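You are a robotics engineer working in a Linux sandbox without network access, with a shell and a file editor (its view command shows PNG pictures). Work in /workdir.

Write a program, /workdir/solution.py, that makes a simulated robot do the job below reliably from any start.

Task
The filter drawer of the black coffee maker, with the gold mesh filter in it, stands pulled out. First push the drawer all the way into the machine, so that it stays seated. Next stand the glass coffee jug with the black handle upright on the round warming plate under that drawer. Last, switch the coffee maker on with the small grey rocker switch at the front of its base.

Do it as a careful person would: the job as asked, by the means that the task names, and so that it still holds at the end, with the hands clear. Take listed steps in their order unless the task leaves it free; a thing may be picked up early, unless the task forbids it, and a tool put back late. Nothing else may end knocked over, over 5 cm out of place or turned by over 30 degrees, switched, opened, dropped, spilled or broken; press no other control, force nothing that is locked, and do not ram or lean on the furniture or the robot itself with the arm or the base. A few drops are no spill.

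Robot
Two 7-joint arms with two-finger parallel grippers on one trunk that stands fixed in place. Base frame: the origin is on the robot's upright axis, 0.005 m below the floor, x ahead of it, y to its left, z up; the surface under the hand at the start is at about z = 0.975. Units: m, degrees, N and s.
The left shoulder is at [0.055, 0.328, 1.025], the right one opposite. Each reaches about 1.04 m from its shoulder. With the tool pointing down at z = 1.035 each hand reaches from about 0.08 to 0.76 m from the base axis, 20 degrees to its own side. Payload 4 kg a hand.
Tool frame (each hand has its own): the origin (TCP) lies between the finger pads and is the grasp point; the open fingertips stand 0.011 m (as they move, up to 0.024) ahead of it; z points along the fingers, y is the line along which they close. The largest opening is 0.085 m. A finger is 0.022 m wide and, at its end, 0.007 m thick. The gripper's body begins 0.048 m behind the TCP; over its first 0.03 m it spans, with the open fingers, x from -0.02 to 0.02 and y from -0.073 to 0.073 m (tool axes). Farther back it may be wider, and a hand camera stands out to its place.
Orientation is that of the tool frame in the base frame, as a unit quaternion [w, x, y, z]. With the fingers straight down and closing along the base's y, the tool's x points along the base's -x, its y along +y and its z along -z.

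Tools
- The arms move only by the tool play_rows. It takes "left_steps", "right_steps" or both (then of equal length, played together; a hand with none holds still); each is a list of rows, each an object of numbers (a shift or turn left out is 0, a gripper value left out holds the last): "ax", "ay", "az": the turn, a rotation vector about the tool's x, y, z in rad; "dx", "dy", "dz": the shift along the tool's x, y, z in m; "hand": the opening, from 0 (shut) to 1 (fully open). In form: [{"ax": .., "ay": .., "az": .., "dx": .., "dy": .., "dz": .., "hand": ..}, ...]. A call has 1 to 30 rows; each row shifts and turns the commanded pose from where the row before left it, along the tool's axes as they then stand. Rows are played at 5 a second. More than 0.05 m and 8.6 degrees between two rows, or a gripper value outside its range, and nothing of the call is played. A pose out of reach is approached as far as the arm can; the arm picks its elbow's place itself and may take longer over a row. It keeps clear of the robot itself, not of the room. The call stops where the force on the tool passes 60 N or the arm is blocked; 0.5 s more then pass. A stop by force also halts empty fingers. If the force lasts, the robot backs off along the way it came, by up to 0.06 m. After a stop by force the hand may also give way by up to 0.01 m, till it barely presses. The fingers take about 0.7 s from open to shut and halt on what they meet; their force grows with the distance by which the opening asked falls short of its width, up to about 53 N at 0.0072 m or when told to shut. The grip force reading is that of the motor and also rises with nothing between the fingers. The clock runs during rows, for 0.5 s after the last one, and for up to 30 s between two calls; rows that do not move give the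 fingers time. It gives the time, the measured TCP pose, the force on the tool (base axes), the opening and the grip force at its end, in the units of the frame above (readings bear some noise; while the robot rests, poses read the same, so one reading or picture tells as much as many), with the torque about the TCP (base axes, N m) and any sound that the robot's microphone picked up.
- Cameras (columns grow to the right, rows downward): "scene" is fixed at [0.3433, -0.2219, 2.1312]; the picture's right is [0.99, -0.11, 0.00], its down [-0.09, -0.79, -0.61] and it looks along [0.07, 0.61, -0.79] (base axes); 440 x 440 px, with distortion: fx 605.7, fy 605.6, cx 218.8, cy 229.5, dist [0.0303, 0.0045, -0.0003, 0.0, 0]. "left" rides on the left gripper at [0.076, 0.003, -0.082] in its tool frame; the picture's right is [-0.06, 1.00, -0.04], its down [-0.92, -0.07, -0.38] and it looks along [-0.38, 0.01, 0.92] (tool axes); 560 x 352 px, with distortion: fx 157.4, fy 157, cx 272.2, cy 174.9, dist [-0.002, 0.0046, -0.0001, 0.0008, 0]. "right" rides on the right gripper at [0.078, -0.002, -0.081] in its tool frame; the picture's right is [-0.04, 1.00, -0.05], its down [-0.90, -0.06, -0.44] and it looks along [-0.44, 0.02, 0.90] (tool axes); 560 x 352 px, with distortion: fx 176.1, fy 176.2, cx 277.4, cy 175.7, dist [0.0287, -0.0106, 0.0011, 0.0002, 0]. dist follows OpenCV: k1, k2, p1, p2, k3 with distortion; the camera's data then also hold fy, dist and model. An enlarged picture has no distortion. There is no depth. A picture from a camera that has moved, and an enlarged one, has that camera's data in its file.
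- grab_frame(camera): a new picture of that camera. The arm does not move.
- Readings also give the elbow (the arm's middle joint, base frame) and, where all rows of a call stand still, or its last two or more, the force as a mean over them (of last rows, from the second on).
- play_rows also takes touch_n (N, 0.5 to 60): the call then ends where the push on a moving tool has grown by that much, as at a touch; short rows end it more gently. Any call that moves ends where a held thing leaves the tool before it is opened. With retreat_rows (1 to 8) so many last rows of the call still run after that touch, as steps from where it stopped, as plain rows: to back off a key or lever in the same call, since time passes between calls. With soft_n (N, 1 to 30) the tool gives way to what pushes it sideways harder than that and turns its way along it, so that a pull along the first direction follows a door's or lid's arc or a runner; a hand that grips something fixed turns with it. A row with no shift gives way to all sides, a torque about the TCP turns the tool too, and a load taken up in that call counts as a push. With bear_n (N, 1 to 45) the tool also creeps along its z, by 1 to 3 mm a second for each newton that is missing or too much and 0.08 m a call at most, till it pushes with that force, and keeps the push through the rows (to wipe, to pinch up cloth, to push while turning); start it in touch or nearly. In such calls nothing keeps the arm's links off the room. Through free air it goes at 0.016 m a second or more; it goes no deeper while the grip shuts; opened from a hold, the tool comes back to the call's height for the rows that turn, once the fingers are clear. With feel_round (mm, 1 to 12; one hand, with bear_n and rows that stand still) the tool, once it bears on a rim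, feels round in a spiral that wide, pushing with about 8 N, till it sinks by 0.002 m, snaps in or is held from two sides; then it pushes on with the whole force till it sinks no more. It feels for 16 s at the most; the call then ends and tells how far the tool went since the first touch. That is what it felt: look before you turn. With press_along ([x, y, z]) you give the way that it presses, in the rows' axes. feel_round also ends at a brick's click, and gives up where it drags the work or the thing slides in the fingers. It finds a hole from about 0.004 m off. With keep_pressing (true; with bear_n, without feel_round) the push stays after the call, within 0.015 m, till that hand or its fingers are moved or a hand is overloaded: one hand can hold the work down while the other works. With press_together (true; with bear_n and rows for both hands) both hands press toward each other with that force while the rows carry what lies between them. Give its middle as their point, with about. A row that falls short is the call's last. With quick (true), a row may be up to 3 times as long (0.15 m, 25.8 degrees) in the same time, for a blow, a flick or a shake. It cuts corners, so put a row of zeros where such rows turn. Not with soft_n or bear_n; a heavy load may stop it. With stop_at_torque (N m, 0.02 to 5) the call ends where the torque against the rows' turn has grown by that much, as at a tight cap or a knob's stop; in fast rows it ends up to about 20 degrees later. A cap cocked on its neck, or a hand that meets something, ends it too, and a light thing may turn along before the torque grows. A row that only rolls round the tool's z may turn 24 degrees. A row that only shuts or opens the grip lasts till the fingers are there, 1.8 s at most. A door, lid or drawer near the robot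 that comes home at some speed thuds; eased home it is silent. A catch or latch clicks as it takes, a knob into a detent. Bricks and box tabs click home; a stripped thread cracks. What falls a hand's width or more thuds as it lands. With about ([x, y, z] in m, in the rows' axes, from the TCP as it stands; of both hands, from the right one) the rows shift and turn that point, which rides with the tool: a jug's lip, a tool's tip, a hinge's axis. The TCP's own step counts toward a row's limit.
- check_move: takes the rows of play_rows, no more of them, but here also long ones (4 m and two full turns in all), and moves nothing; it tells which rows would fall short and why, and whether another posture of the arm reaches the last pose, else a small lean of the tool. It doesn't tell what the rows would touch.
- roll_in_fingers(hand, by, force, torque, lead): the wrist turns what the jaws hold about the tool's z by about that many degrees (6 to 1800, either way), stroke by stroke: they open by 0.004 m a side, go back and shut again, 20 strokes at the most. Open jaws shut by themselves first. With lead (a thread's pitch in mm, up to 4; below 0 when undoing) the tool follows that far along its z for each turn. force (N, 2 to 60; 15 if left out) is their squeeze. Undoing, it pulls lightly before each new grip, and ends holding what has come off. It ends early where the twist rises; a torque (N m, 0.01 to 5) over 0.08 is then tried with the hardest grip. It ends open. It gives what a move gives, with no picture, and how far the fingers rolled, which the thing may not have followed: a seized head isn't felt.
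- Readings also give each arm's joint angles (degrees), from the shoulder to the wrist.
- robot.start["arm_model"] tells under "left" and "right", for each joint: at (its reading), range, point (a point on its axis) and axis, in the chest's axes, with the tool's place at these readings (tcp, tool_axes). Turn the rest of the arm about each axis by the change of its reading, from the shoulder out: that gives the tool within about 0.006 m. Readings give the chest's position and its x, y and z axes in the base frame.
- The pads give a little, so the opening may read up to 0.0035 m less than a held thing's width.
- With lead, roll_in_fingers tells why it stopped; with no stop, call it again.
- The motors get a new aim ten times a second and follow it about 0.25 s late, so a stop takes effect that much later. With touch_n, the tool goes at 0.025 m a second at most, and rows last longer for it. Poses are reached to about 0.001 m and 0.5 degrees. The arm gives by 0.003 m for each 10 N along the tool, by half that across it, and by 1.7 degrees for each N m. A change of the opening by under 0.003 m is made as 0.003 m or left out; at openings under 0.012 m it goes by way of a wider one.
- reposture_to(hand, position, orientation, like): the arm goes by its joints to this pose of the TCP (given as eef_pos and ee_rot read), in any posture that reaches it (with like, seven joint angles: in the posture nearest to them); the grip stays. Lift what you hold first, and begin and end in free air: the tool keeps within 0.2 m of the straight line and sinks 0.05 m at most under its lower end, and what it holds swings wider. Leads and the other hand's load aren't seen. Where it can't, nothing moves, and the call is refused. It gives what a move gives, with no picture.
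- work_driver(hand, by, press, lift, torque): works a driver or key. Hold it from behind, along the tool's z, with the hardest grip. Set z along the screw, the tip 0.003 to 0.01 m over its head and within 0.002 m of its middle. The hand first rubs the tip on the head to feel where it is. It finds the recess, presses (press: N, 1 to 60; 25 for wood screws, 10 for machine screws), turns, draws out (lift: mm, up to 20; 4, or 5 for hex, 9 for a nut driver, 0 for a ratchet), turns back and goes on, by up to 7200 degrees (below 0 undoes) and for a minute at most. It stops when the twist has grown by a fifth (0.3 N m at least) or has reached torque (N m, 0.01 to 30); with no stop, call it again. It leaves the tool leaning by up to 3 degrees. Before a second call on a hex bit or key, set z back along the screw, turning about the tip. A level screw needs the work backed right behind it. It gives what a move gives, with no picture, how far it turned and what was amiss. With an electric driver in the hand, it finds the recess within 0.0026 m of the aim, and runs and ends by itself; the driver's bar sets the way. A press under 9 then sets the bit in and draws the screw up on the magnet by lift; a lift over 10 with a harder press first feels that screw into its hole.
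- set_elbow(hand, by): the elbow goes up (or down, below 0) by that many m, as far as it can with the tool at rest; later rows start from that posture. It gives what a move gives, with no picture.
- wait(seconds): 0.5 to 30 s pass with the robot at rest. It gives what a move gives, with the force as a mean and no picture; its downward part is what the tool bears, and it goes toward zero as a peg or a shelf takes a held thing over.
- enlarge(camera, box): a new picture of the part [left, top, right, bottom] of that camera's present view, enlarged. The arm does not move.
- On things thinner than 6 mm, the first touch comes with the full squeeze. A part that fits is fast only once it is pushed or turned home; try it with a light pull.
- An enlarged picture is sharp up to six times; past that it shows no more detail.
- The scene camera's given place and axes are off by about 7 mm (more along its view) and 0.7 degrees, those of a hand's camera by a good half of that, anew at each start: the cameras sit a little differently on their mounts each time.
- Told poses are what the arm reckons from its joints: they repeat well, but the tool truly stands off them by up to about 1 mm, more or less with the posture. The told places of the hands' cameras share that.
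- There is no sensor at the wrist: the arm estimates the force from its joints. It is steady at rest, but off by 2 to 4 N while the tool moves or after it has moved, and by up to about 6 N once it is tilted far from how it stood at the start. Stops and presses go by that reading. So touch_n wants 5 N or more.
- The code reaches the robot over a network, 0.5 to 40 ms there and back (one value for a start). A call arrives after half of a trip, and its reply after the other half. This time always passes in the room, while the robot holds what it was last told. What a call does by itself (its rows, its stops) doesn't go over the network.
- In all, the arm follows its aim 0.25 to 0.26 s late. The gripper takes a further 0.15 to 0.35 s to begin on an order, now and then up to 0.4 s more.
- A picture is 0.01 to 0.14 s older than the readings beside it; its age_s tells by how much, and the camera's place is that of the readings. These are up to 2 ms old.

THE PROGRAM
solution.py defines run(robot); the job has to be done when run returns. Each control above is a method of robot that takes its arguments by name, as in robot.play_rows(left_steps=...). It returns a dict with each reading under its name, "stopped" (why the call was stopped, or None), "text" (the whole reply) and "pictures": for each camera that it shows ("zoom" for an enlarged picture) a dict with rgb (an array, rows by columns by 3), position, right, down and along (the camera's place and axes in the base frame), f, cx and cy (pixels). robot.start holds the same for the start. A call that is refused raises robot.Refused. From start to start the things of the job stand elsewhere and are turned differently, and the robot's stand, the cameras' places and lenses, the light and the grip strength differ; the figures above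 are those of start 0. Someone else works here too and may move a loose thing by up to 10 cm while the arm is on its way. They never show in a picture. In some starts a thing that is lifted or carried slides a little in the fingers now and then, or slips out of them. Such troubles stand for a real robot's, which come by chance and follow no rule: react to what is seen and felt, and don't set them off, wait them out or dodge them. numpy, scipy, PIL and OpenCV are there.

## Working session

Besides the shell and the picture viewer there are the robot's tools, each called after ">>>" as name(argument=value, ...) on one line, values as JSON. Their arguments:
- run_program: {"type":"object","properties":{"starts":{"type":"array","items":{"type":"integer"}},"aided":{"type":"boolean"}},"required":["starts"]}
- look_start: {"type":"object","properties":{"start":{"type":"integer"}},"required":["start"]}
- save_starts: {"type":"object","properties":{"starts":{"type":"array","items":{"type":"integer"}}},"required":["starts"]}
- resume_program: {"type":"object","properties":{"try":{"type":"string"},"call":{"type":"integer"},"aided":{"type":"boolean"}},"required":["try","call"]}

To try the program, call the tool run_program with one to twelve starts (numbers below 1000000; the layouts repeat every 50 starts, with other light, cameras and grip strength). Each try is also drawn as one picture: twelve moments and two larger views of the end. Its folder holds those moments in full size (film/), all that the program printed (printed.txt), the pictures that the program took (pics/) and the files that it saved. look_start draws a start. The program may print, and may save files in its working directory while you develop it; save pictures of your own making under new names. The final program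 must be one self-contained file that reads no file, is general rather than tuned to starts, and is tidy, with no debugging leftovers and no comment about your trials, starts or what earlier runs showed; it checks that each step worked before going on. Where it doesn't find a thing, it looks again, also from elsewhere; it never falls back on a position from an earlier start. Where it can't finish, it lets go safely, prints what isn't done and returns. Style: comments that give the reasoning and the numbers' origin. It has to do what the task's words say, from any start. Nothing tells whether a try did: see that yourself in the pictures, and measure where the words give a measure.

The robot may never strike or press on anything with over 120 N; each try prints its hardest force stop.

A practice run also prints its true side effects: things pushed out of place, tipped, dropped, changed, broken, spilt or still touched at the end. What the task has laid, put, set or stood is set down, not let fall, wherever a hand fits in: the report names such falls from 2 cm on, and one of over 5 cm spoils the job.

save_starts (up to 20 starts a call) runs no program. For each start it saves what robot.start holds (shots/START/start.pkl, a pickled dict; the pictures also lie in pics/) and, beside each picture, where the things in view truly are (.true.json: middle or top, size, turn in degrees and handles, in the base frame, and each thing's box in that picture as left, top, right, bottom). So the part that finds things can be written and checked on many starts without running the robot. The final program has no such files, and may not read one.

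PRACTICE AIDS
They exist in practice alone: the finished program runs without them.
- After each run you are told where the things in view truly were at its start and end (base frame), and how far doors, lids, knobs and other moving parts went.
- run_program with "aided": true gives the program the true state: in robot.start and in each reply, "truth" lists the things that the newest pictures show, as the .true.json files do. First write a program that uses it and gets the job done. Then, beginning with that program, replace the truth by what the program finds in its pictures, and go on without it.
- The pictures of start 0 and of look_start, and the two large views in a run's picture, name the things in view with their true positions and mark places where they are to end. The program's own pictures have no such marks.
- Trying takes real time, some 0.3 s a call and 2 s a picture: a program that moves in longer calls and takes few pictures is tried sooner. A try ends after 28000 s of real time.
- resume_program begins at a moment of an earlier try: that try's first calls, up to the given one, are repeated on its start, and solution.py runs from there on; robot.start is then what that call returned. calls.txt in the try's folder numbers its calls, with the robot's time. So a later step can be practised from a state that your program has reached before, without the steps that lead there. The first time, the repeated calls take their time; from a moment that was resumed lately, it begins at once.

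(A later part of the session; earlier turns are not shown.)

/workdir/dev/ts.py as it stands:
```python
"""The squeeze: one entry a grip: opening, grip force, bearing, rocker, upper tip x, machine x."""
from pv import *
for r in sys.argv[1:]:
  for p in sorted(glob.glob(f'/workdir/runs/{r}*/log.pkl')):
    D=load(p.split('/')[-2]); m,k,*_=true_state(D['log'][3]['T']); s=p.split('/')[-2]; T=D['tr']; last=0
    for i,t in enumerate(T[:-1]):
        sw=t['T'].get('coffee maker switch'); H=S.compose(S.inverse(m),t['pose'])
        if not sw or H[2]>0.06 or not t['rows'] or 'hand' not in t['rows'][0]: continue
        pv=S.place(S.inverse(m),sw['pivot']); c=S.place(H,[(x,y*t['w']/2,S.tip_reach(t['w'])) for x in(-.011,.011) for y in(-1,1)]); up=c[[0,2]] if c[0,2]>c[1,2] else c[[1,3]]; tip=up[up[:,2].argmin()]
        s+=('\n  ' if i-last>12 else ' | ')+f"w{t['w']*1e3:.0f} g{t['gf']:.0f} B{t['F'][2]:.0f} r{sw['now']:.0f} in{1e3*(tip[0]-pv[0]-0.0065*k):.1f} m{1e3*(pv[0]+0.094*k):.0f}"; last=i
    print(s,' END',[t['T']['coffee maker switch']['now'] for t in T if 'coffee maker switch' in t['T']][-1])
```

>>> run_program(starts=[14,15,16,17,18,19,20,21], aided=true)

```text
start 14: the program ran to its end; ended at 237 s after 177 calls; force stops 0; side effects: none; picture: runs/037_start14/film.png
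truly, at the start (base frame, m): filter drawer middle [0.618, 0.382, 1.071], slid to 0.1028 (shut 0.0, open 0.117); coffee carafe middle [0.552, 0.408, 0.912], turned 105.0 degrees; warming plate top [0.743, 0.369, 0.884], turned -96.0 degrees; coffee maker switch middle [0.66, 0.377, 0.865], turned to -12.0 degrees (shut -12.0, open 12.0); floral pot lid middle [0.518, 0.123, 0.943], turned -96.0 degrees; glass turntable plate middle [0.511, -0.092, 0.91], turned -96.0 degrees; glass turntable plate middle [0.512, -0.088, 0.899], turned -96.0 degrees; baking sheet middle [0.52, -0.003, 0.882], turned -94.0 degrees; baking sheet middle [0.52, 0.0, 0.871], turned -96.0 degrees; baking sheet middle [0.521, 0.004, 0.86], turned -98.0 degrees; drying mat middle [0.541, -0.022, 0.849], turned -96.0 degrees; mesh coffee filter middle [0.638, 0.38, 1.084], turned -96.0 degrees
truly, at the end (base frame, m): filter drawer middle [0.723, 0.372, 1.071], slid to 0.0 (shut 0.0, open 0.117); coffee carafe middle [0.723, 0.367, 0.949], turned -73.0 degrees; warming plate top [0.746, 0.37, 0.884], turned -97.0 degrees; coffee maker switch middle [0.662, 0.379, 0.865], turned to 11.7 degrees (shut -12.0, open 12.0); floral pot lid middle [0.518, 0.123, 0.943], turned -96.0 degrees; mesh coffee filter middle [0.743, 0.37, 1.084], turned -96.0 degrees; glass turntable plate middle [0.511, -0.092, 0.91], turned -96.0 degrees; glass turntable plate middle [0.512, -0.088, 0.899], turned -96.0 degrees; baking sheet middle [0.52, -0.003, 0.882], turned -94.0 degrees; baking sheet middle [0.52, 0.0, 0.871], turned -96.0 degrees; water tank middle [0.735, 0.262, 0.972], turned -96.0 degrees; baking sheet middle [0.521, 0.004, 0.86], turned -98.0 degrees; drying mat middle [0.541, -0.022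, 0.849], turned -96.0 degrees; coffee maker middle [0.772, 0.333, 1.005], turned -97.0 degrees; little wooden sign middle [0.762, 0.123, 0.929], turned -96.0 degrees
truly, parts that move: filter drawer slides from 0 (shut) to 117 (open) mm: 102.8 at the start, -0 to 102.8 on the way, 0 at the end; coffee maker switch turns from -12 (shut) to 12 (open) degrees: -12 at the start, -12 to 11.7 on the way, 11.7 at the end; cup cupboard left door turns from 0 (shut) to 86 (open) degrees: 0 at the start, 0 to 0 on the way, 0 at the end; towel drawer slides from 0 (shut) to 355 (open) mm: 0 at the start, 0 to 0 on the way, 0 at the end
M83 117/117; M82 118/117; M74 -2,0,5,0.5,k-7 -0/0; - - 
 turn 139 12mm p70 c6.2; swing J!100 52,-1; Trying again: the jug has been moved
J!100 64,-1; FJ!30 90,-1; - 
 turn -171 12mm p90 c3.3; 
 place 203 12mm p39 c2.5; J89 5,-1; H90 5,-1; R83 -12/-12; 
 sq c0.2 w25 24 149 -90; R86 12/12; M89 1,0,5,-0.3,k-6 -0/0;

start 15: the program ran to its end; ended at 252 s after 200 calls; force stops 0; side effects: none; picture: runs/037_start15/film.png
truly, at the start (base frame, m): filter drawer middle [0.511, 0.475, 1.224], slid to 0.1266 (shut 0.0, open 0.132); coffee carafe middle [0.435, 0.458, 1.044], turned -130.0 degrees; floral pot lid middle [0.452, 0.171, 1.079], turned -87.0 degrees; glass turntable plate middle [0.48, -0.072, 1.041], turned -87.0 degrees; water tank middle [0.672, 0.36, 1.112], turned -87.0 degrees; glass turntable plate middle [0.48, -0.067, 1.03], turned -87.0 degrees; plastic bowl lid middle [0.683, -0.351, 1.11], turned 93.0 degrees; stemless wine glass middle [0.673, -0.226, 1.032], turned -87.0 degrees; dish rack middle [0.668, -0.469, 1.048], turned -87.0 degrees; round storage lid middle [0.637, -0.543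, 1.062], turned -87.0 degrees; baking sheet middle [0.475, 0.03, 1.01], turned -86.0 degrees; baking sheet middle [0.475, 0.034, 0.998], turned -87.0 degrees; baking sheet middle [0.475, 0.038, 0.986], turned -89.0 degrees; wooden drain board middle [0.673, -0.467, 0.975], turned -87.0 degrees; little wooden sign middle [0.725, 0.21, 1.065], turned -87.0 degrees; towel drawer middle [0.459, 0.294, 0.761], slid to 0.0 (shut 0.0, open 0.401)
truly, at the end (base frame, m): filter drawer middle [0.642, 0.485, 1.224], slid to 0.0 (shut 0.0, open 0.132); coffee carafe middle [0.641, 0.487, 1.086], turned -89.0 degrees; coffee maker switch middle [0.572, 0.484, 0.991], turned to 9.2 degrees (shut -12.0, open 12.0); glass turntable plate middle [0.48, -0.072, 1.041], turned -87.0 degrees; glass turntable plate middle [0.48, -0.067, 1.03], turned -87.0 degrees; plastic bowl lid middle [0.683, -0.351, 1.11], turned 93.0 degrees; stemless wine glass middle [0.673, -0.226, 1.032], turned -87.0 degrees; dish rack middle [0.668, -0.469, 1.048], turned -87.0 degrees; mesh coffee filter middle [0.664, 0.486, 1.239], turned -89.0 degrees; round storage lid middle [0.637, -0.543, 1.062], turned -87.0 degrees; wooden drain board middle [0.673, -0.467, 0.975], turned -87.0 degrees; floral pot lid middle [0.452, 0.171, 1.079], turned -87.0 degrees; water tank middle [0.672, 0.364, 1.112], turned -89.0 degrees; baking sheet middle [0.475, 0.03, 1.01], turned -86.0 degrees; drying mat middle [0.502, 0.012, 0.972], turned -87.0 degrees; baking sheet middle [0.475, 0.034, 0.998], turned -87.0 degrees
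truly, parts that move: filter drawer slides from 0 (shut) to 132 (open) mm: 126.6 at the start, -0 to 126.6 on the way, 0 at the end; towel drawer slides from 0 (shut) to 401 (open) mm: 0 at the start, 0 to 0 on the way, 0 at the end; coffee maker switch turns from -12 (shut) to 12 (open) degrees: -12 at the start, -12 to 9.2 on the way, 9.2 at the end
M74 127/127; M77 126/127; B!61; M84 -1/0; - 
 turn 56 14mm p90 c3.5; swing 
 place 180 14mm p39 c2.8; swing STOP stopped in row 4 (left hand): the force on the tool changed ; Trying again: stopped in row 4 (left hand): the force on the tool changed by as much as was asked; the commanded pose now lies on the row's line, as far along as the tool got

 place 180 14mm p39 c1.1; STOP stopped in row 4 (left hand): the force on the tool changed ; R85 -11/-12; 
 sq c0.3 w43 24 131 130; R85 12/9; M78 -1/0;

start 16: the program ran to its end; ended at 215 s after 170 calls; force stops 0; side effects: none; picture: runs/037_start16/film.png
truly, at the start (base frame, m): filter drawer middle [0.536, 0.492, 1.089], slid to 0.1125 (shut 0.0, open 0.117); coffee carafe middle [0.338, 0.487, 0.929], turned 27.0 degrees; warming plate top [0.671, 0.498, 0.901], turned -87.0 degrees; coffee maker switch middle [0.587, 0.495, 0.881], turned to -12.0 degrees (shut -12.0, open 12.0); mesh coffee filter middle [0.556, 0.493, 1.102], turned -87.0 degrees; glass turntable plate middle [0.507, 0.006, 0.928], turned -87.0 degrees; glass turntable plate middle [0.507, 0.01, 0.918], turned -87.0 degrees; floral pot lid middle [0.483, 0.22, 0.959], turned -87.0 degrees; baking sheet middle [0.503, 0.096, 0.901], turned -86.0 degrees; baking sheet middle [0.503, 0.1, 0.89], turned -87.0 degrees; baking sheet middle [0.502, 0.104, 0.878],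 turned -89.0 degrees; drying mat middle [0.526, 0.081, 0.865], turned -87.0 degrees; water tank middle [0.678, 0.39, 0.99], turned -87.0 degrees
truly, at the end (base frame, m): filter drawer middle [0.655, 0.5, 1.089], slid to 0.0 (shut 0.0, open 0.117); coffee carafe middle [0.659, 0.494, 0.966], turned -66.0 degrees; coffee maker switch middle [0.593, 0.5, 0.882], turned to 12.0 degrees (shut -12.0, open 12.0); floral pot lid middle [0.483, 0.22, 0.959], turned -87.0 degrees; glass turntable plate middle [0.507, 0.006, 0.928], turned -87.0 degrees; glass turntable plate middle [0.507, 0.01, 0.918], turned -87.0 degrees; mesh coffee filter middle [0.675, 0.5, 1.102], turned -90.0 degrees; water tank middle [0.68, 0.391, 0.99], turned -90.0 degrees; baking sheet middle [0.503, 0.096, 0.901], turned -86.0 degrees; baking sheet middle [0.503, 0.1, 0.89], turned -87.0 degrees; baking sheet middle [0.502, 0.104, 0.878], turned -89.0 degrees; drying mat middle [0.526, 0.081, 0.865], turned -87.0 degrees; coffee maker middle [0.708, 0.467, 1.022], turned -90.0 degrees; little wooden sign middle [0.725, 0.256, 0.954], turned -87.0 degrees; vase of yellow flowers middle [0.8, 0.262, 1.002], turned -87.0 degrees
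truly, parts that move: filter drawer slides from 0 (shut) to 117 (open) mm: 112.5 at the start, -0 to 112.5 on the way, 0 at the end; coffee maker switch turns from -12 (shut) to 12 (open) degrees: -12 at the start, -12 to 12 on the way, 12 at the end; cup cupboard left door turns from 0 (shut) to 86 (open) degrees: 0 at the start, 0 to 0 on the way, 0 at the end; towel drawer slides from 0 (shut) to 356 (open) mm: 0 at the start, 0 to 0 on the way, 0 at the end
M84 127/127; M88 128/127; M85 -1/0; - 
 turn -86 12mm p90 c2.9; swing 
 place 203 12mm p45 c5.2; swing R81 -12/-12; 
 sq c0.0 w25 16 149 -80; R87 14/12; M84 1/0;

start 17: the program ran to its end; ended at 224 s after 171 calls; force stops 0; side effects: none; picture: runs/037_start17/film.png
truly, at the start (base frame, m): filter drawer middle [0.578, 0.466, 1.087], slid to 0.1021 (shut 0.0, open 0.119); coffee carafe middle [0.531, 0.457, 0.925], turned 169.0 degrees; warming plate top [0.703, 0.478, 0.897], turned -84.0 degrees; coffee maker switch middle [0.618, 0.47, 0.877], turned to -12.0 degrees (shut -12.0, open 12.0); mesh coffee filter middle [0.598, 0.468, 1.101], turned -84.0 degrees; glass turntable plate middle [0.562, -0.027, 0.924], turned -84.0 degrees; glass turntable plate middle [0.562, -0.023, 0.914], turned -84.0 degrees; floral pot lid middle [0.526, 0.189, 0.958], turned -84.0 degrees; baking sheet middle [0.553, 0.064, 0.896], turned -83.0 degrees; baking sheet middle [0.553, 0.067, 0.885], turned -84.0 degrees; baking sheet middle [0.553, 0.071, 0.874], turned -86.0 degrees; drying mat middle [0.579, 0.048, 0.861], turned -84.0 degrees
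truly, at the end (base frame, m): filter drawer middle [0.682, 0.478, 1.087], slid to 0.0 (shut 0.0, open 0.119); coffee carafe middle [0.684, 0.47, 0.963], turned -62.0 degrees; warming plate top [0.704, 0.48, 0.897], turned -85.0 degrees; coffee maker switch middle [0.619, 0.472, 0.878], turned to 12.0 degrees (shut -12.0, open 12.0); floral pot lid middle [0.526, 0.189, 0.958], turned -84.0 degrees; mesh coffee filter middle [0.702, 0.48, 1.101], turned -85.0 degrees; glass turntable plate middle [0.562, -0.027, 0.924], turned -84.0 degrees; glass turntable plate middle [0.562, -0.023, 0.914], turned -84.0 degrees; water tank middle [0.716, 0.37, 0.987], turned -85.0 degrees; baking sheet middle [0.553, 0.064, 0.896], turned -83.0 degrees; baking sheet middle [0.553, 0.067, 0.885], turned -84.0 degrees; baking sheet middle [0.553, 0.071, 0.874], turned -86.0 degrees; coffee maker middle [0.738, 0.448, 1.02], turned -85.0 degrees; drying mat middle [0.579, 0.048, 0.861], turned -84.0 degrees; little wooden sign middle [0.771, 0.236, 0.948], turned -84.0 degrees
truly, parts that move: filter drawer slides from 0 (shut) to 119 (open) mm: 102.1 at the start, -0 to 102.1 on the way, 0 at the end; coffee maker switch turns from -12 (shut) to 12 (open) degrees: -12 at the start, -12 to 12 on the way, 12 at the end; cup cupboard left door turns from 0 (shut) to 86 (open) degrees: 0 at the start, 0 to 0 on the way, 0 at the end; towel drawer slides from 0 (shut) to 361 (open) mm: 0 at the start, 0 to 0 on the way, 0 at the end
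swing M85 113/114; M82 114/114; B67; M84 -1/0; - 
 turn -239 6mm p90 c13.4; 
 place 203 12mm p45 c5.1; R85 -11/-12; 
 sq c0.5 w25 32 149 -90; R89 12/12; M92 -1/0;

start 18: the program ran to its end; ended at 220 s after 175 calls; force stops 0; side effects: none; picture: runs/037_start18/film.png
truly, at the start (base frame, m): filter drawer middle [0.601, 0.4, 1.234], slid to 0.1202 (shut 0.0, open 0.133); coffee carafe middle [0.464, 0.421, 1.053], turned 110.0 degrees; warming plate top [0.746, 0.383, 1.02], turned -97.0 degrees; coffee maker switch middle [0.651, 0.394, 0.999], turned to -12.0 degrees (shut -12.0, open 12.0); glass turntable plate middle [0.472, -0.137, 1.05], turned -97.0 degrees; glass turntable plate middle [0.473, -0.133, 1.038], turned -97.0 degrees; floral pot lid middle [0.485, 0.109, 1.088], turned -97.0 degrees; stemless wine glass middle [0.634, -0.331, 1.041], turned -97.0 degrees; plastic bowl lid middle [0.627, -0.451, 1.12], turned 83.0 degrees; mesh coffee filter middle [0.623, 0.397, 1.25], turned -97.0 degrees; dish rack middle [0.592, -0.566, 1.057], turned -97.0 degrees; baking sheet middle [0.484, -0.035, 1.019], turned -95.0 degrees; drying mat middle [0.507, -0.059, 0.98], turned -97.0 degrees; round storage lid middle [0.551, -0.621, 1.07], turned -97.0 degrees; baking sheet middle [0.484, -0.033, 1.006], turned -97.0 degrees; wooden drain board middle [0.598, -0.564, 0.983], turned -97.0 degrees
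truly, at the end (base frame, m): filter drawer middle [0.723, 0.388, 1.234], slid to 0.0 (shut 0.0, open 0.133); coffee carafe middle [0.726, 0.378, 1.095], turned -67.0 degrees; warming plate top [0.749, 0.385, 1.02], turned -98.0 degrees; coffee maker switch middle [0.654, 0.397, 1.0], turned to 12.0 degrees (shut -12.0, open 12.0); glass turntable plate middle [0.472, -0.137, 1.05], turned -97.0 degrees; glass turntable plate middle [0.473, -0.133, 1.038], turned -97.0 degrees; stemless wine glass middle [0.634, -0.331, 1.041], turned -97.0 degrees; plastic bowl lid middle [0.627, -0.451, 1.12], turned 83.0 degrees; dish rack middle [0.592, -0.566, 1.057], turned -97.0 degrees; floral pot lid middle [0.485, 0.109, 1.088], turned -97.0 degrees; baking sheet middle [0.484, -0.035, 1.019], turned -95.0 degrees; drying mat middle [0.507, -0.059, 0.98], turned -97.0 degrees; round storage lid middle [0.551, -0.621, 1.07], turned -97.0 degrees; baking sheet middle [0.484, -0.033, 1.006], turned -97.0 degrees; wooden drain board middle [0.598, -0.564, 0.983], turned -97.0 degrees; baking sheet middle [0.485, -0.028, 0.994], turned -99.0 degrees
truly, parts that move: filter drawer slides from 0 (shut) to 133 (open) mm: 120.2 at the start, -0 to 120.2 on the way, 0 at the end; coffee maker switch turns from -12 (shut) to 12 (open) degrees: -12 at the start, -12 to 12 on the way, 12 at the end; towel drawer slides from 0 (shut) to 405 (open) mm: -0 at the start, -0 to -0 on the way, -0 at the end
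M87 119/119; M86 119/119; M85 -0/0; - 
 turn -178 14mm p90 c3.9; 
 place 210 14mm p39 c3.2; swing R80 -12/-12; 
 sq c0.1 w25 16 143 -80; R84 13/12; M88 0/0;

start 19: the program ran to its end; ended at 308 s after 250 calls; force stops 0; side effects: none; picture: runs/037_start19/film.png
truly, at the start (base frame, m): filter drawer middle [0.569, 0.531, 1.06], slid to 0.1107 (shut 0.0, open 0.115); coffee carafe middle [0.503, 0.535, 0.902], turned -149.0 degrees; warming plate top [0.702, 0.542, 0.874], turned -85.0 degrees; coffee maker switch middle [0.619, 0.535, 0.855], turned to -12.0 degrees (shut -12.0, open 12.0); mesh coffee filter middle [0.589, 0.533, 1.073], turned -85.0 degrees; glass turntable plate middle [0.559, 0.053, 0.899], turned -85.0 degrees; glass turntable plate middle [0.559, 0.056, 0.889], turned -85.0 degrees; baking sheet middle [0.552, 0.143, 0.873], turned -85.0 degrees; baking sheet middle [0.551, 0.142, 0.861], turned -84.0 degrees; baking sheet middle [0.551, 0.147, 0.851], turned -87.0 degrees; floral pot lid middle [0.527, 0.262, 0.93], turned -85.0 degrees; drying mat middle [0.576, 0.126, 0.84], turned -85.0 degrees; stemless wine glass middle [0.735, -0.076, 0.892], turned -85.0 degrees; plastic bowl lid middle [0.745, -0.19, 0.96], turned 93.0 degrees; cup cupboard right door middle [0.65, 0.072, 1.586], turned to 0.0 degrees (shut 0.0, open 100.0)
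truly, at the end (base frame, m): filter drawer middle [0.692, 0.545, 1.06], slid to 0.0 (shut 0.0, open 0.115); coffee carafe middle [0.696, 0.538, 0.939], turned -66.0 degrees; warming plate top [0.715, 0.546, 0.874], turned -89.0 degrees; coffee maker switch middle [0.632, 0.545, 0.856], turned to 11.2 degrees (shut -12.0, open 12.0); glass turntable plate middle [0.559, 0.053, 0.899], turned -85.0 degrees; floral pot lid middle [0.527, 0.262, 0.93], turned -85.0 degrees; glass turntable plate middle [0.559, 0.056, 0.889], turned -85.0 degrees; mesh coffee filter middle [0.712, 0.545, 1.073], turned -89.0 degrees; baking sheet middle [0.552, 0.143, 0.873], turned -85.0 degrees; baking sheet middle [0.551, 0.142, 0.861], turned -84.0 degrees; water tank middle [0.718, 0.438, 0.962], turned -89.0 degrees; baking sheet middle [0.551, 0.147, 0.851], turned -87.0 degrees; drying mat middle [0.576, 0.126, 0.84], turned -85.0 degrees; coffee maker middle [0.745, 0.513, 0.994], turned -89.0 degrees; stemless wine glass middle [0.735, -0.076, 0.892], turned -85.0 degrees; plastic bowl lid middle [0.745, -0.19, 0.96], turned 93.0 degrees
truly, parts that move: filter drawer slides from 0 (shut) to 115 (open) mm: 110.7 at the start, -0 to 110.7 on the way, 0 at the end; coffee maker switch turns from -12 (shut) to 12 (open) degrees: -12 at the start, -12 to 12 on the way, 11.2 at the end; cup cupboard right door turns from 0 (shut) to 100 (open) degrees: 0 at the start, 0 to 0 on the way, 0 at the end; cup cupboard left door turns from 0 (shut) to 86 (open) degrees: 0 at the start, 0 to 0 on the way, 0 at the end; towel drawer slides from 0 (shut) to 351 (open) mm: 0 at the start, 0 to 0 on the way, 0 at the end
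M84 2,-2,5,1.2,k-9 128/127; M85 129/127; B!56; B65; M76 0/0; - - 
 turn 42 6mm p90 c5.5; - 
 turn 49 12mm p90 c3.9; 
 place 203 12mm p45 c5.2; swing R72 -12/-12; 
 sq c0.2 w24 24 149 -90; R77 -1/-0; 
 sq c0.2 w24 24 149 -90; R76 11/11; M90 -0/0;

start 20: the program ran to its end; ended at 219 s after 171 calls; force stops 0; side effects: none; picture: runs/037_start20/film.png
truly, at the start (base frame, m): filter drawer middle [0.595, 0.439, 1.095], slid to 0.1066 (shut 0.0, open 0.119); coffee carafe middle [0.516, 0.402, 0.933], turned -155.0 degrees; warming plate top [0.724, 0.438, 0.904], turned -90.0 degrees; coffee maker switch middle [0.639, 0.438, 0.885], turned to -12.0 degrees (shut -12.0, open 12.0); glass turntable plate middle [0.532, -0.05, 0.931], turned -90.0 degrees; mesh coffee filter middle [0.615, 0.438, 1.109], turned -90.0 degrees; glass turntable plate middle [0.532, -0.046, 0.921], turned -90.0 degrees; floral pot lid middle [0.519, 0.167, 0.963], turned -90.0 degrees; mug middle [0.693, 0.136, 1.298], turned -114.0 degrees; baking sheet middle [0.533, 0.041, 0.904], turned -89.0 degrees; baking sheet middle [0.533, 0.045, 0.893], turned -90.0 degrees; baking sheet middle [0.533, 0.048, 0.881], turned -92.0 degrees; drying mat middle [0.555, 0.023, 0.869], turned -90.0 degrees
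truly, at the end (base frame, m): filter drawer middle [0.703, 0.439, 1.095], slid to 0.0 (shut 0.0, open 0.119); coffee carafe middle [0.705, 0.431, 0.971], turned -68.0 degrees; warming plate top [0.726, 0.439, 0.904], turned -91.0 degrees; coffee maker switch middle [0.64, 0.441, 0.886], turned to 12.0 degrees (shut -12.0, open 12.0); floral pot lid middle [0.519, 0.167, 0.963], turned -90.0 degrees; mesh coffee filter middle [0.723, 0.439, 1.109], turned -91.0 degrees; glass turntable plate middle [0.532, -0.05, 0.931], turned -90.0 degrees; glass turntable plate middle [0.532, -0.046, 0.921], turned -90.0 degrees; mug middle [0.693, 0.136, 1.298], turned -114.0 degrees; baking sheet middle [0.533, 0.041, 0.904], turned -89.0 degrees; water tank middle [0.726, 0.329, 0.995], turned -91.0 degrees; baking sheet middle [0.533, 0.045, 0.893], turned -90.0 degrees; baking sheet middle [0.533, 0.048, 0.881], turned -92.0 degrees; drying mat middle [0.555, 0.023, 0.869], turned -90.0 degrees; coffee maker middle [0.756, 0.404, 1.028], turned -91.0 degrees; little wooden sign middle [0.766, 0.19, 0.955], turned -90.0 degrees
truly, parts that move: filter drawer slides from 0 (shut) to 119 (open) mm: 106.6 at the start, -0 to 106.6 on the way, 0 at the end; coffee maker switch turns from -12 (shut) to 12 (open) degrees: -12 at the start, -12 to 12 on the way, 12 at the end; cup cupboard left door turns from 0 (shut) to 86 (open) degrees: 0 at the start, 0 to 0 on the way, 0 at the end; towel drawer slides from 0 (shut) to 360 (open) mm: 0 at the start, 0 to 0 on the way, 0 at the end
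swing M81 118/119; M76 119/119; B76; M67 -2/0; - 
 turn 93 12mm p90 c5.6; swing 
 place 203 12mm p39 c3.6; swing R82 -9/-12; 
 sq c0.2 w25 24 149 -90; B73; R84 14/12; M87 -1/0;

start 21: the program ran to its end; ended at 280 s after 202 calls; force stops 0; side effects: none; picture: runs/037_start21/film.png
truly, at the start (base frame, m): filter drawer middle [0.67, 0.39, 1.129], slid to 0.1069 (shut 0.0, open 0.122); coffee carafe middle [0.601, 0.376, 0.963], turned 71.0 degrees; warming plate top [0.8, 0.387, 0.934], turned -91.0 degrees; coffee maker switch middle [0.713, 0.389, 0.914], turned to -12.0 degrees (shut -12.0, open 12.0); dishwasher latch middle [0.409, -0.319, 0.785], slid to 0.0 (shut 0.0, open 0.054); glass turntable plate middle [0.595, -0.113, 0.963], turned -91.0 degrees; glass turntable plate middle [0.595, -0.109, 0.952], turned -91.0 degrees; mesh coffee filter middle [0.691, 0.389, 1.144], turned -91.0 degrees; plastic bowl lid middle [0.761, -0.389, 1.024], turned 84.0 degrees; dishwasher stop button middle [0.385, -0.243, 0.713], slid to -0.0 (shut 0.0, open 0.003); round storage lid middle [0.71, -0.553, 0.979], turned -91.0 degrees; dish rack middle [0.741, -0.491, 0.963], turned -91.0 degrees; dishwasher hot wash button middle [0.386, -0.209, 0.713], slid to -0.0 (shut 0.0, open 0.003); baking sheet middle [0.597, -0.019, 0.934], turned -90.0 degrees; baking sheet middle [0.597, -0.015, 0.923], turned -91.0 degrees; dishwasher heated dry button middle [0.387, -0.176, 0.713], slid to -0.0 (shut 0.0, open 0.003)
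truly, at the end (base frame, m): filter drawer middle [0.779, 0.389, 1.129], slid to 0.0 (shut 0.0, open 0.122); coffee carafe middle [0.784, 0.379, 1.002], turned -62.0 degrees; warming plate top [0.802, 0.388, 0.934], turned -92.0 degrees; coffee maker switch middle [0.715, 0.392, 0.914], turned to 12.0 degrees (shut -12.0, open 12.0); floral pot lid middle [0.585, 0.112, 0.997], turned -91.0 degrees; dishwasher latch middle [0.409, -0.319, 0.785], slid to 0.0 (shut 0.0, open 0.054); glass turntable plate middle [0.595, -0.113, 0.963], turned -91.0 degrees; glass turntable plate middle [0.595, -0.109, 0.952], turned -91.0 degrees; water tank middle [0.8, 0.275, 1.026], turned -92.0 degrees; plastic bowl lid middle [0.761, -0.389, 1.024], turned 84.0 degrees; coffee maker middle [0.833, 0.352, 1.06], turned -92.0 degrees; dishwasher stop button middle [0.385, -0.243, 0.713], slid to -0.0 (shut 0.0, open 0.003); round storage lid middle [0.71, -0.553, 0.979], turned -91.0 degrees; baking sheet middle [0.597, -0.019, 0.934], turned -90.0 degrees; dish rack middle [0.741, -0.491, 0.963], turned -91.0 degrees; dishwasher hot wash button middle [0.386, -0.209, 0.713], slid to -0.0 (shut 0.0, open 0.003)
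truly, parts that move: filter drawer slides from 0 (shut) to 122 (open) mm: 106.9 at the start, -0 to 106.9 on the way, 0 at the end; coffee maker switch turns from -12 (shut) to 12 (open) degrees: -12 at the start, -12 to 12 on the way, 12 at the end; dishwasher latch slides from 0 (shut) to 54 (open) mm: 0 at the start, 0 to 0 on the way, 0 at the end; dishwasher stop button slides from 0 (shut) to 3 (open) mm: -0 at the start, -0 to -0 on the way, -0 at the end; dishwasher hot wash button slides from 0 (shut) to 3 (open) mm: -0 at the start, -0 to -0 on the way, -0 at the end; dishwasher heated dry button slides from 0 (shut) to 3 (open) mm: -0 at the start, -0 to -0 on the way, -0 at the end; towel drawer slides from 0 (shut) to 371 (open) mm: -0 at the start, -0 to -0 on the way, -0 at the end
swing M85 5,1,3,0.2,k1 118/116; M88 116/116; B72; M90 -0/0; - 
 turn -148 6mm p90 c9.3; 
 place 210 13mm p39 c4.9; swing swing R85 -12/-12; 
 sq c0.1 w26 16 149 -90; R86 5/5; 
 sq c0.1 w26 16 149 -90; R88 12/12; M92 1/0;
```

```bash
cd /workdir/dev && export OMP_NUM_THREADS=1; timeout 200 python3 ts.py 037 | sed 's/ in[-0-9.]*//g; s/w[0-9]* g[0-9] B[0-9]* r-12 m[0-9]* | //g'
```

```text
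037_start14
  w23 g8 B13 r3 m2 | w19 g0 B1 r12 m3  END 11.7
037_start15
  w40 g4 B14 r-3 m6 | w37 g5 B15 r9 m6  END 9.2
037_start16
  w21 g0 B1 r12 m7  END 12.0
037_start17
  w25 g0 B5 r12 m2  END 12.0
037_start18
  w19 g0 B0 r12 m3  END 12.0
037_start19
  w21 g2 B14 r12 m4 | w17 g0 B2 r-0 m5
  w31 g2 B12 r-0 m5 | w28 g2 B15 r-0 m5 | w24 g2 B15 r-0 m5 | w20 g0 B2 r12 m10 | w16 g5 B5 r12 m11 | w14 g0 B3 r11 m13  END 11.2
037_start20
  w22 g0 B0 r12 m2  END 12.0
037_start21
  w24 g8 B13 r-10 m3 | w21 g7 B14 r4 m3
  w31 g2 B11 r5 m3 | w29 g3 B10 r5 m3 | w25 g3 B12 r5 m3 | w23 g2 B12 r5 m3 | w21 g18 B12 r12 m3  END 12.0
```

```bash
cd /workdir && ls && wc -l src/*.py && ls dev && ls runs 2>/dev/null | tail -20
```

```text
__pycache__
dev
pics
runs
shots
solution.py
src
start0
   71 src/p0_head.py
  128 src/p1_geom.py
  291 src/p2_arm.py
  488 src/p3_sight.py
  514 src/p4_job.py
 1492 total
aided_scene.py
ba.py
base0.py
dims.json
ed.py
exp_null.py
exp_tau.py
fake.py
fk.sh
fs.sh
gal.py
kin0.py
lg.py
logger.py
lv.py
mg.py
mk.sh
mk_aided.sh
mounts.pkl
null.py
null0.py
null1.py
ortho.py
ov.py
pv.py
replay.py
report.py
rk.py
rv.py
scan.py
sheet.py
sheet0.png
sheet1.png
sheetL0.png
slides.py
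sq.py
src_bak_0714
src_bak_0856
t_fit.py
t_guess.py
t_held.py
t_jug.py
t_machine.py
t_rock.py
t_search.py
t_survey.py
t_switch.py
tab.py
tj.py
tq.py
tr.py
ts.py
tune2.py
tune3.py
tune4.py
tune_rock.py
v.png
v1.png
why.py
x_release.py
033_start10
033_start5
033_start6
033_start7
034_start6
034_start7
035_start7
036_start11
036_start12
036_start13
036_start27
036_start7
037_start14
037_start15
037_start16
037_start17
037_start18
037_start19
037_start20
037_start21
```

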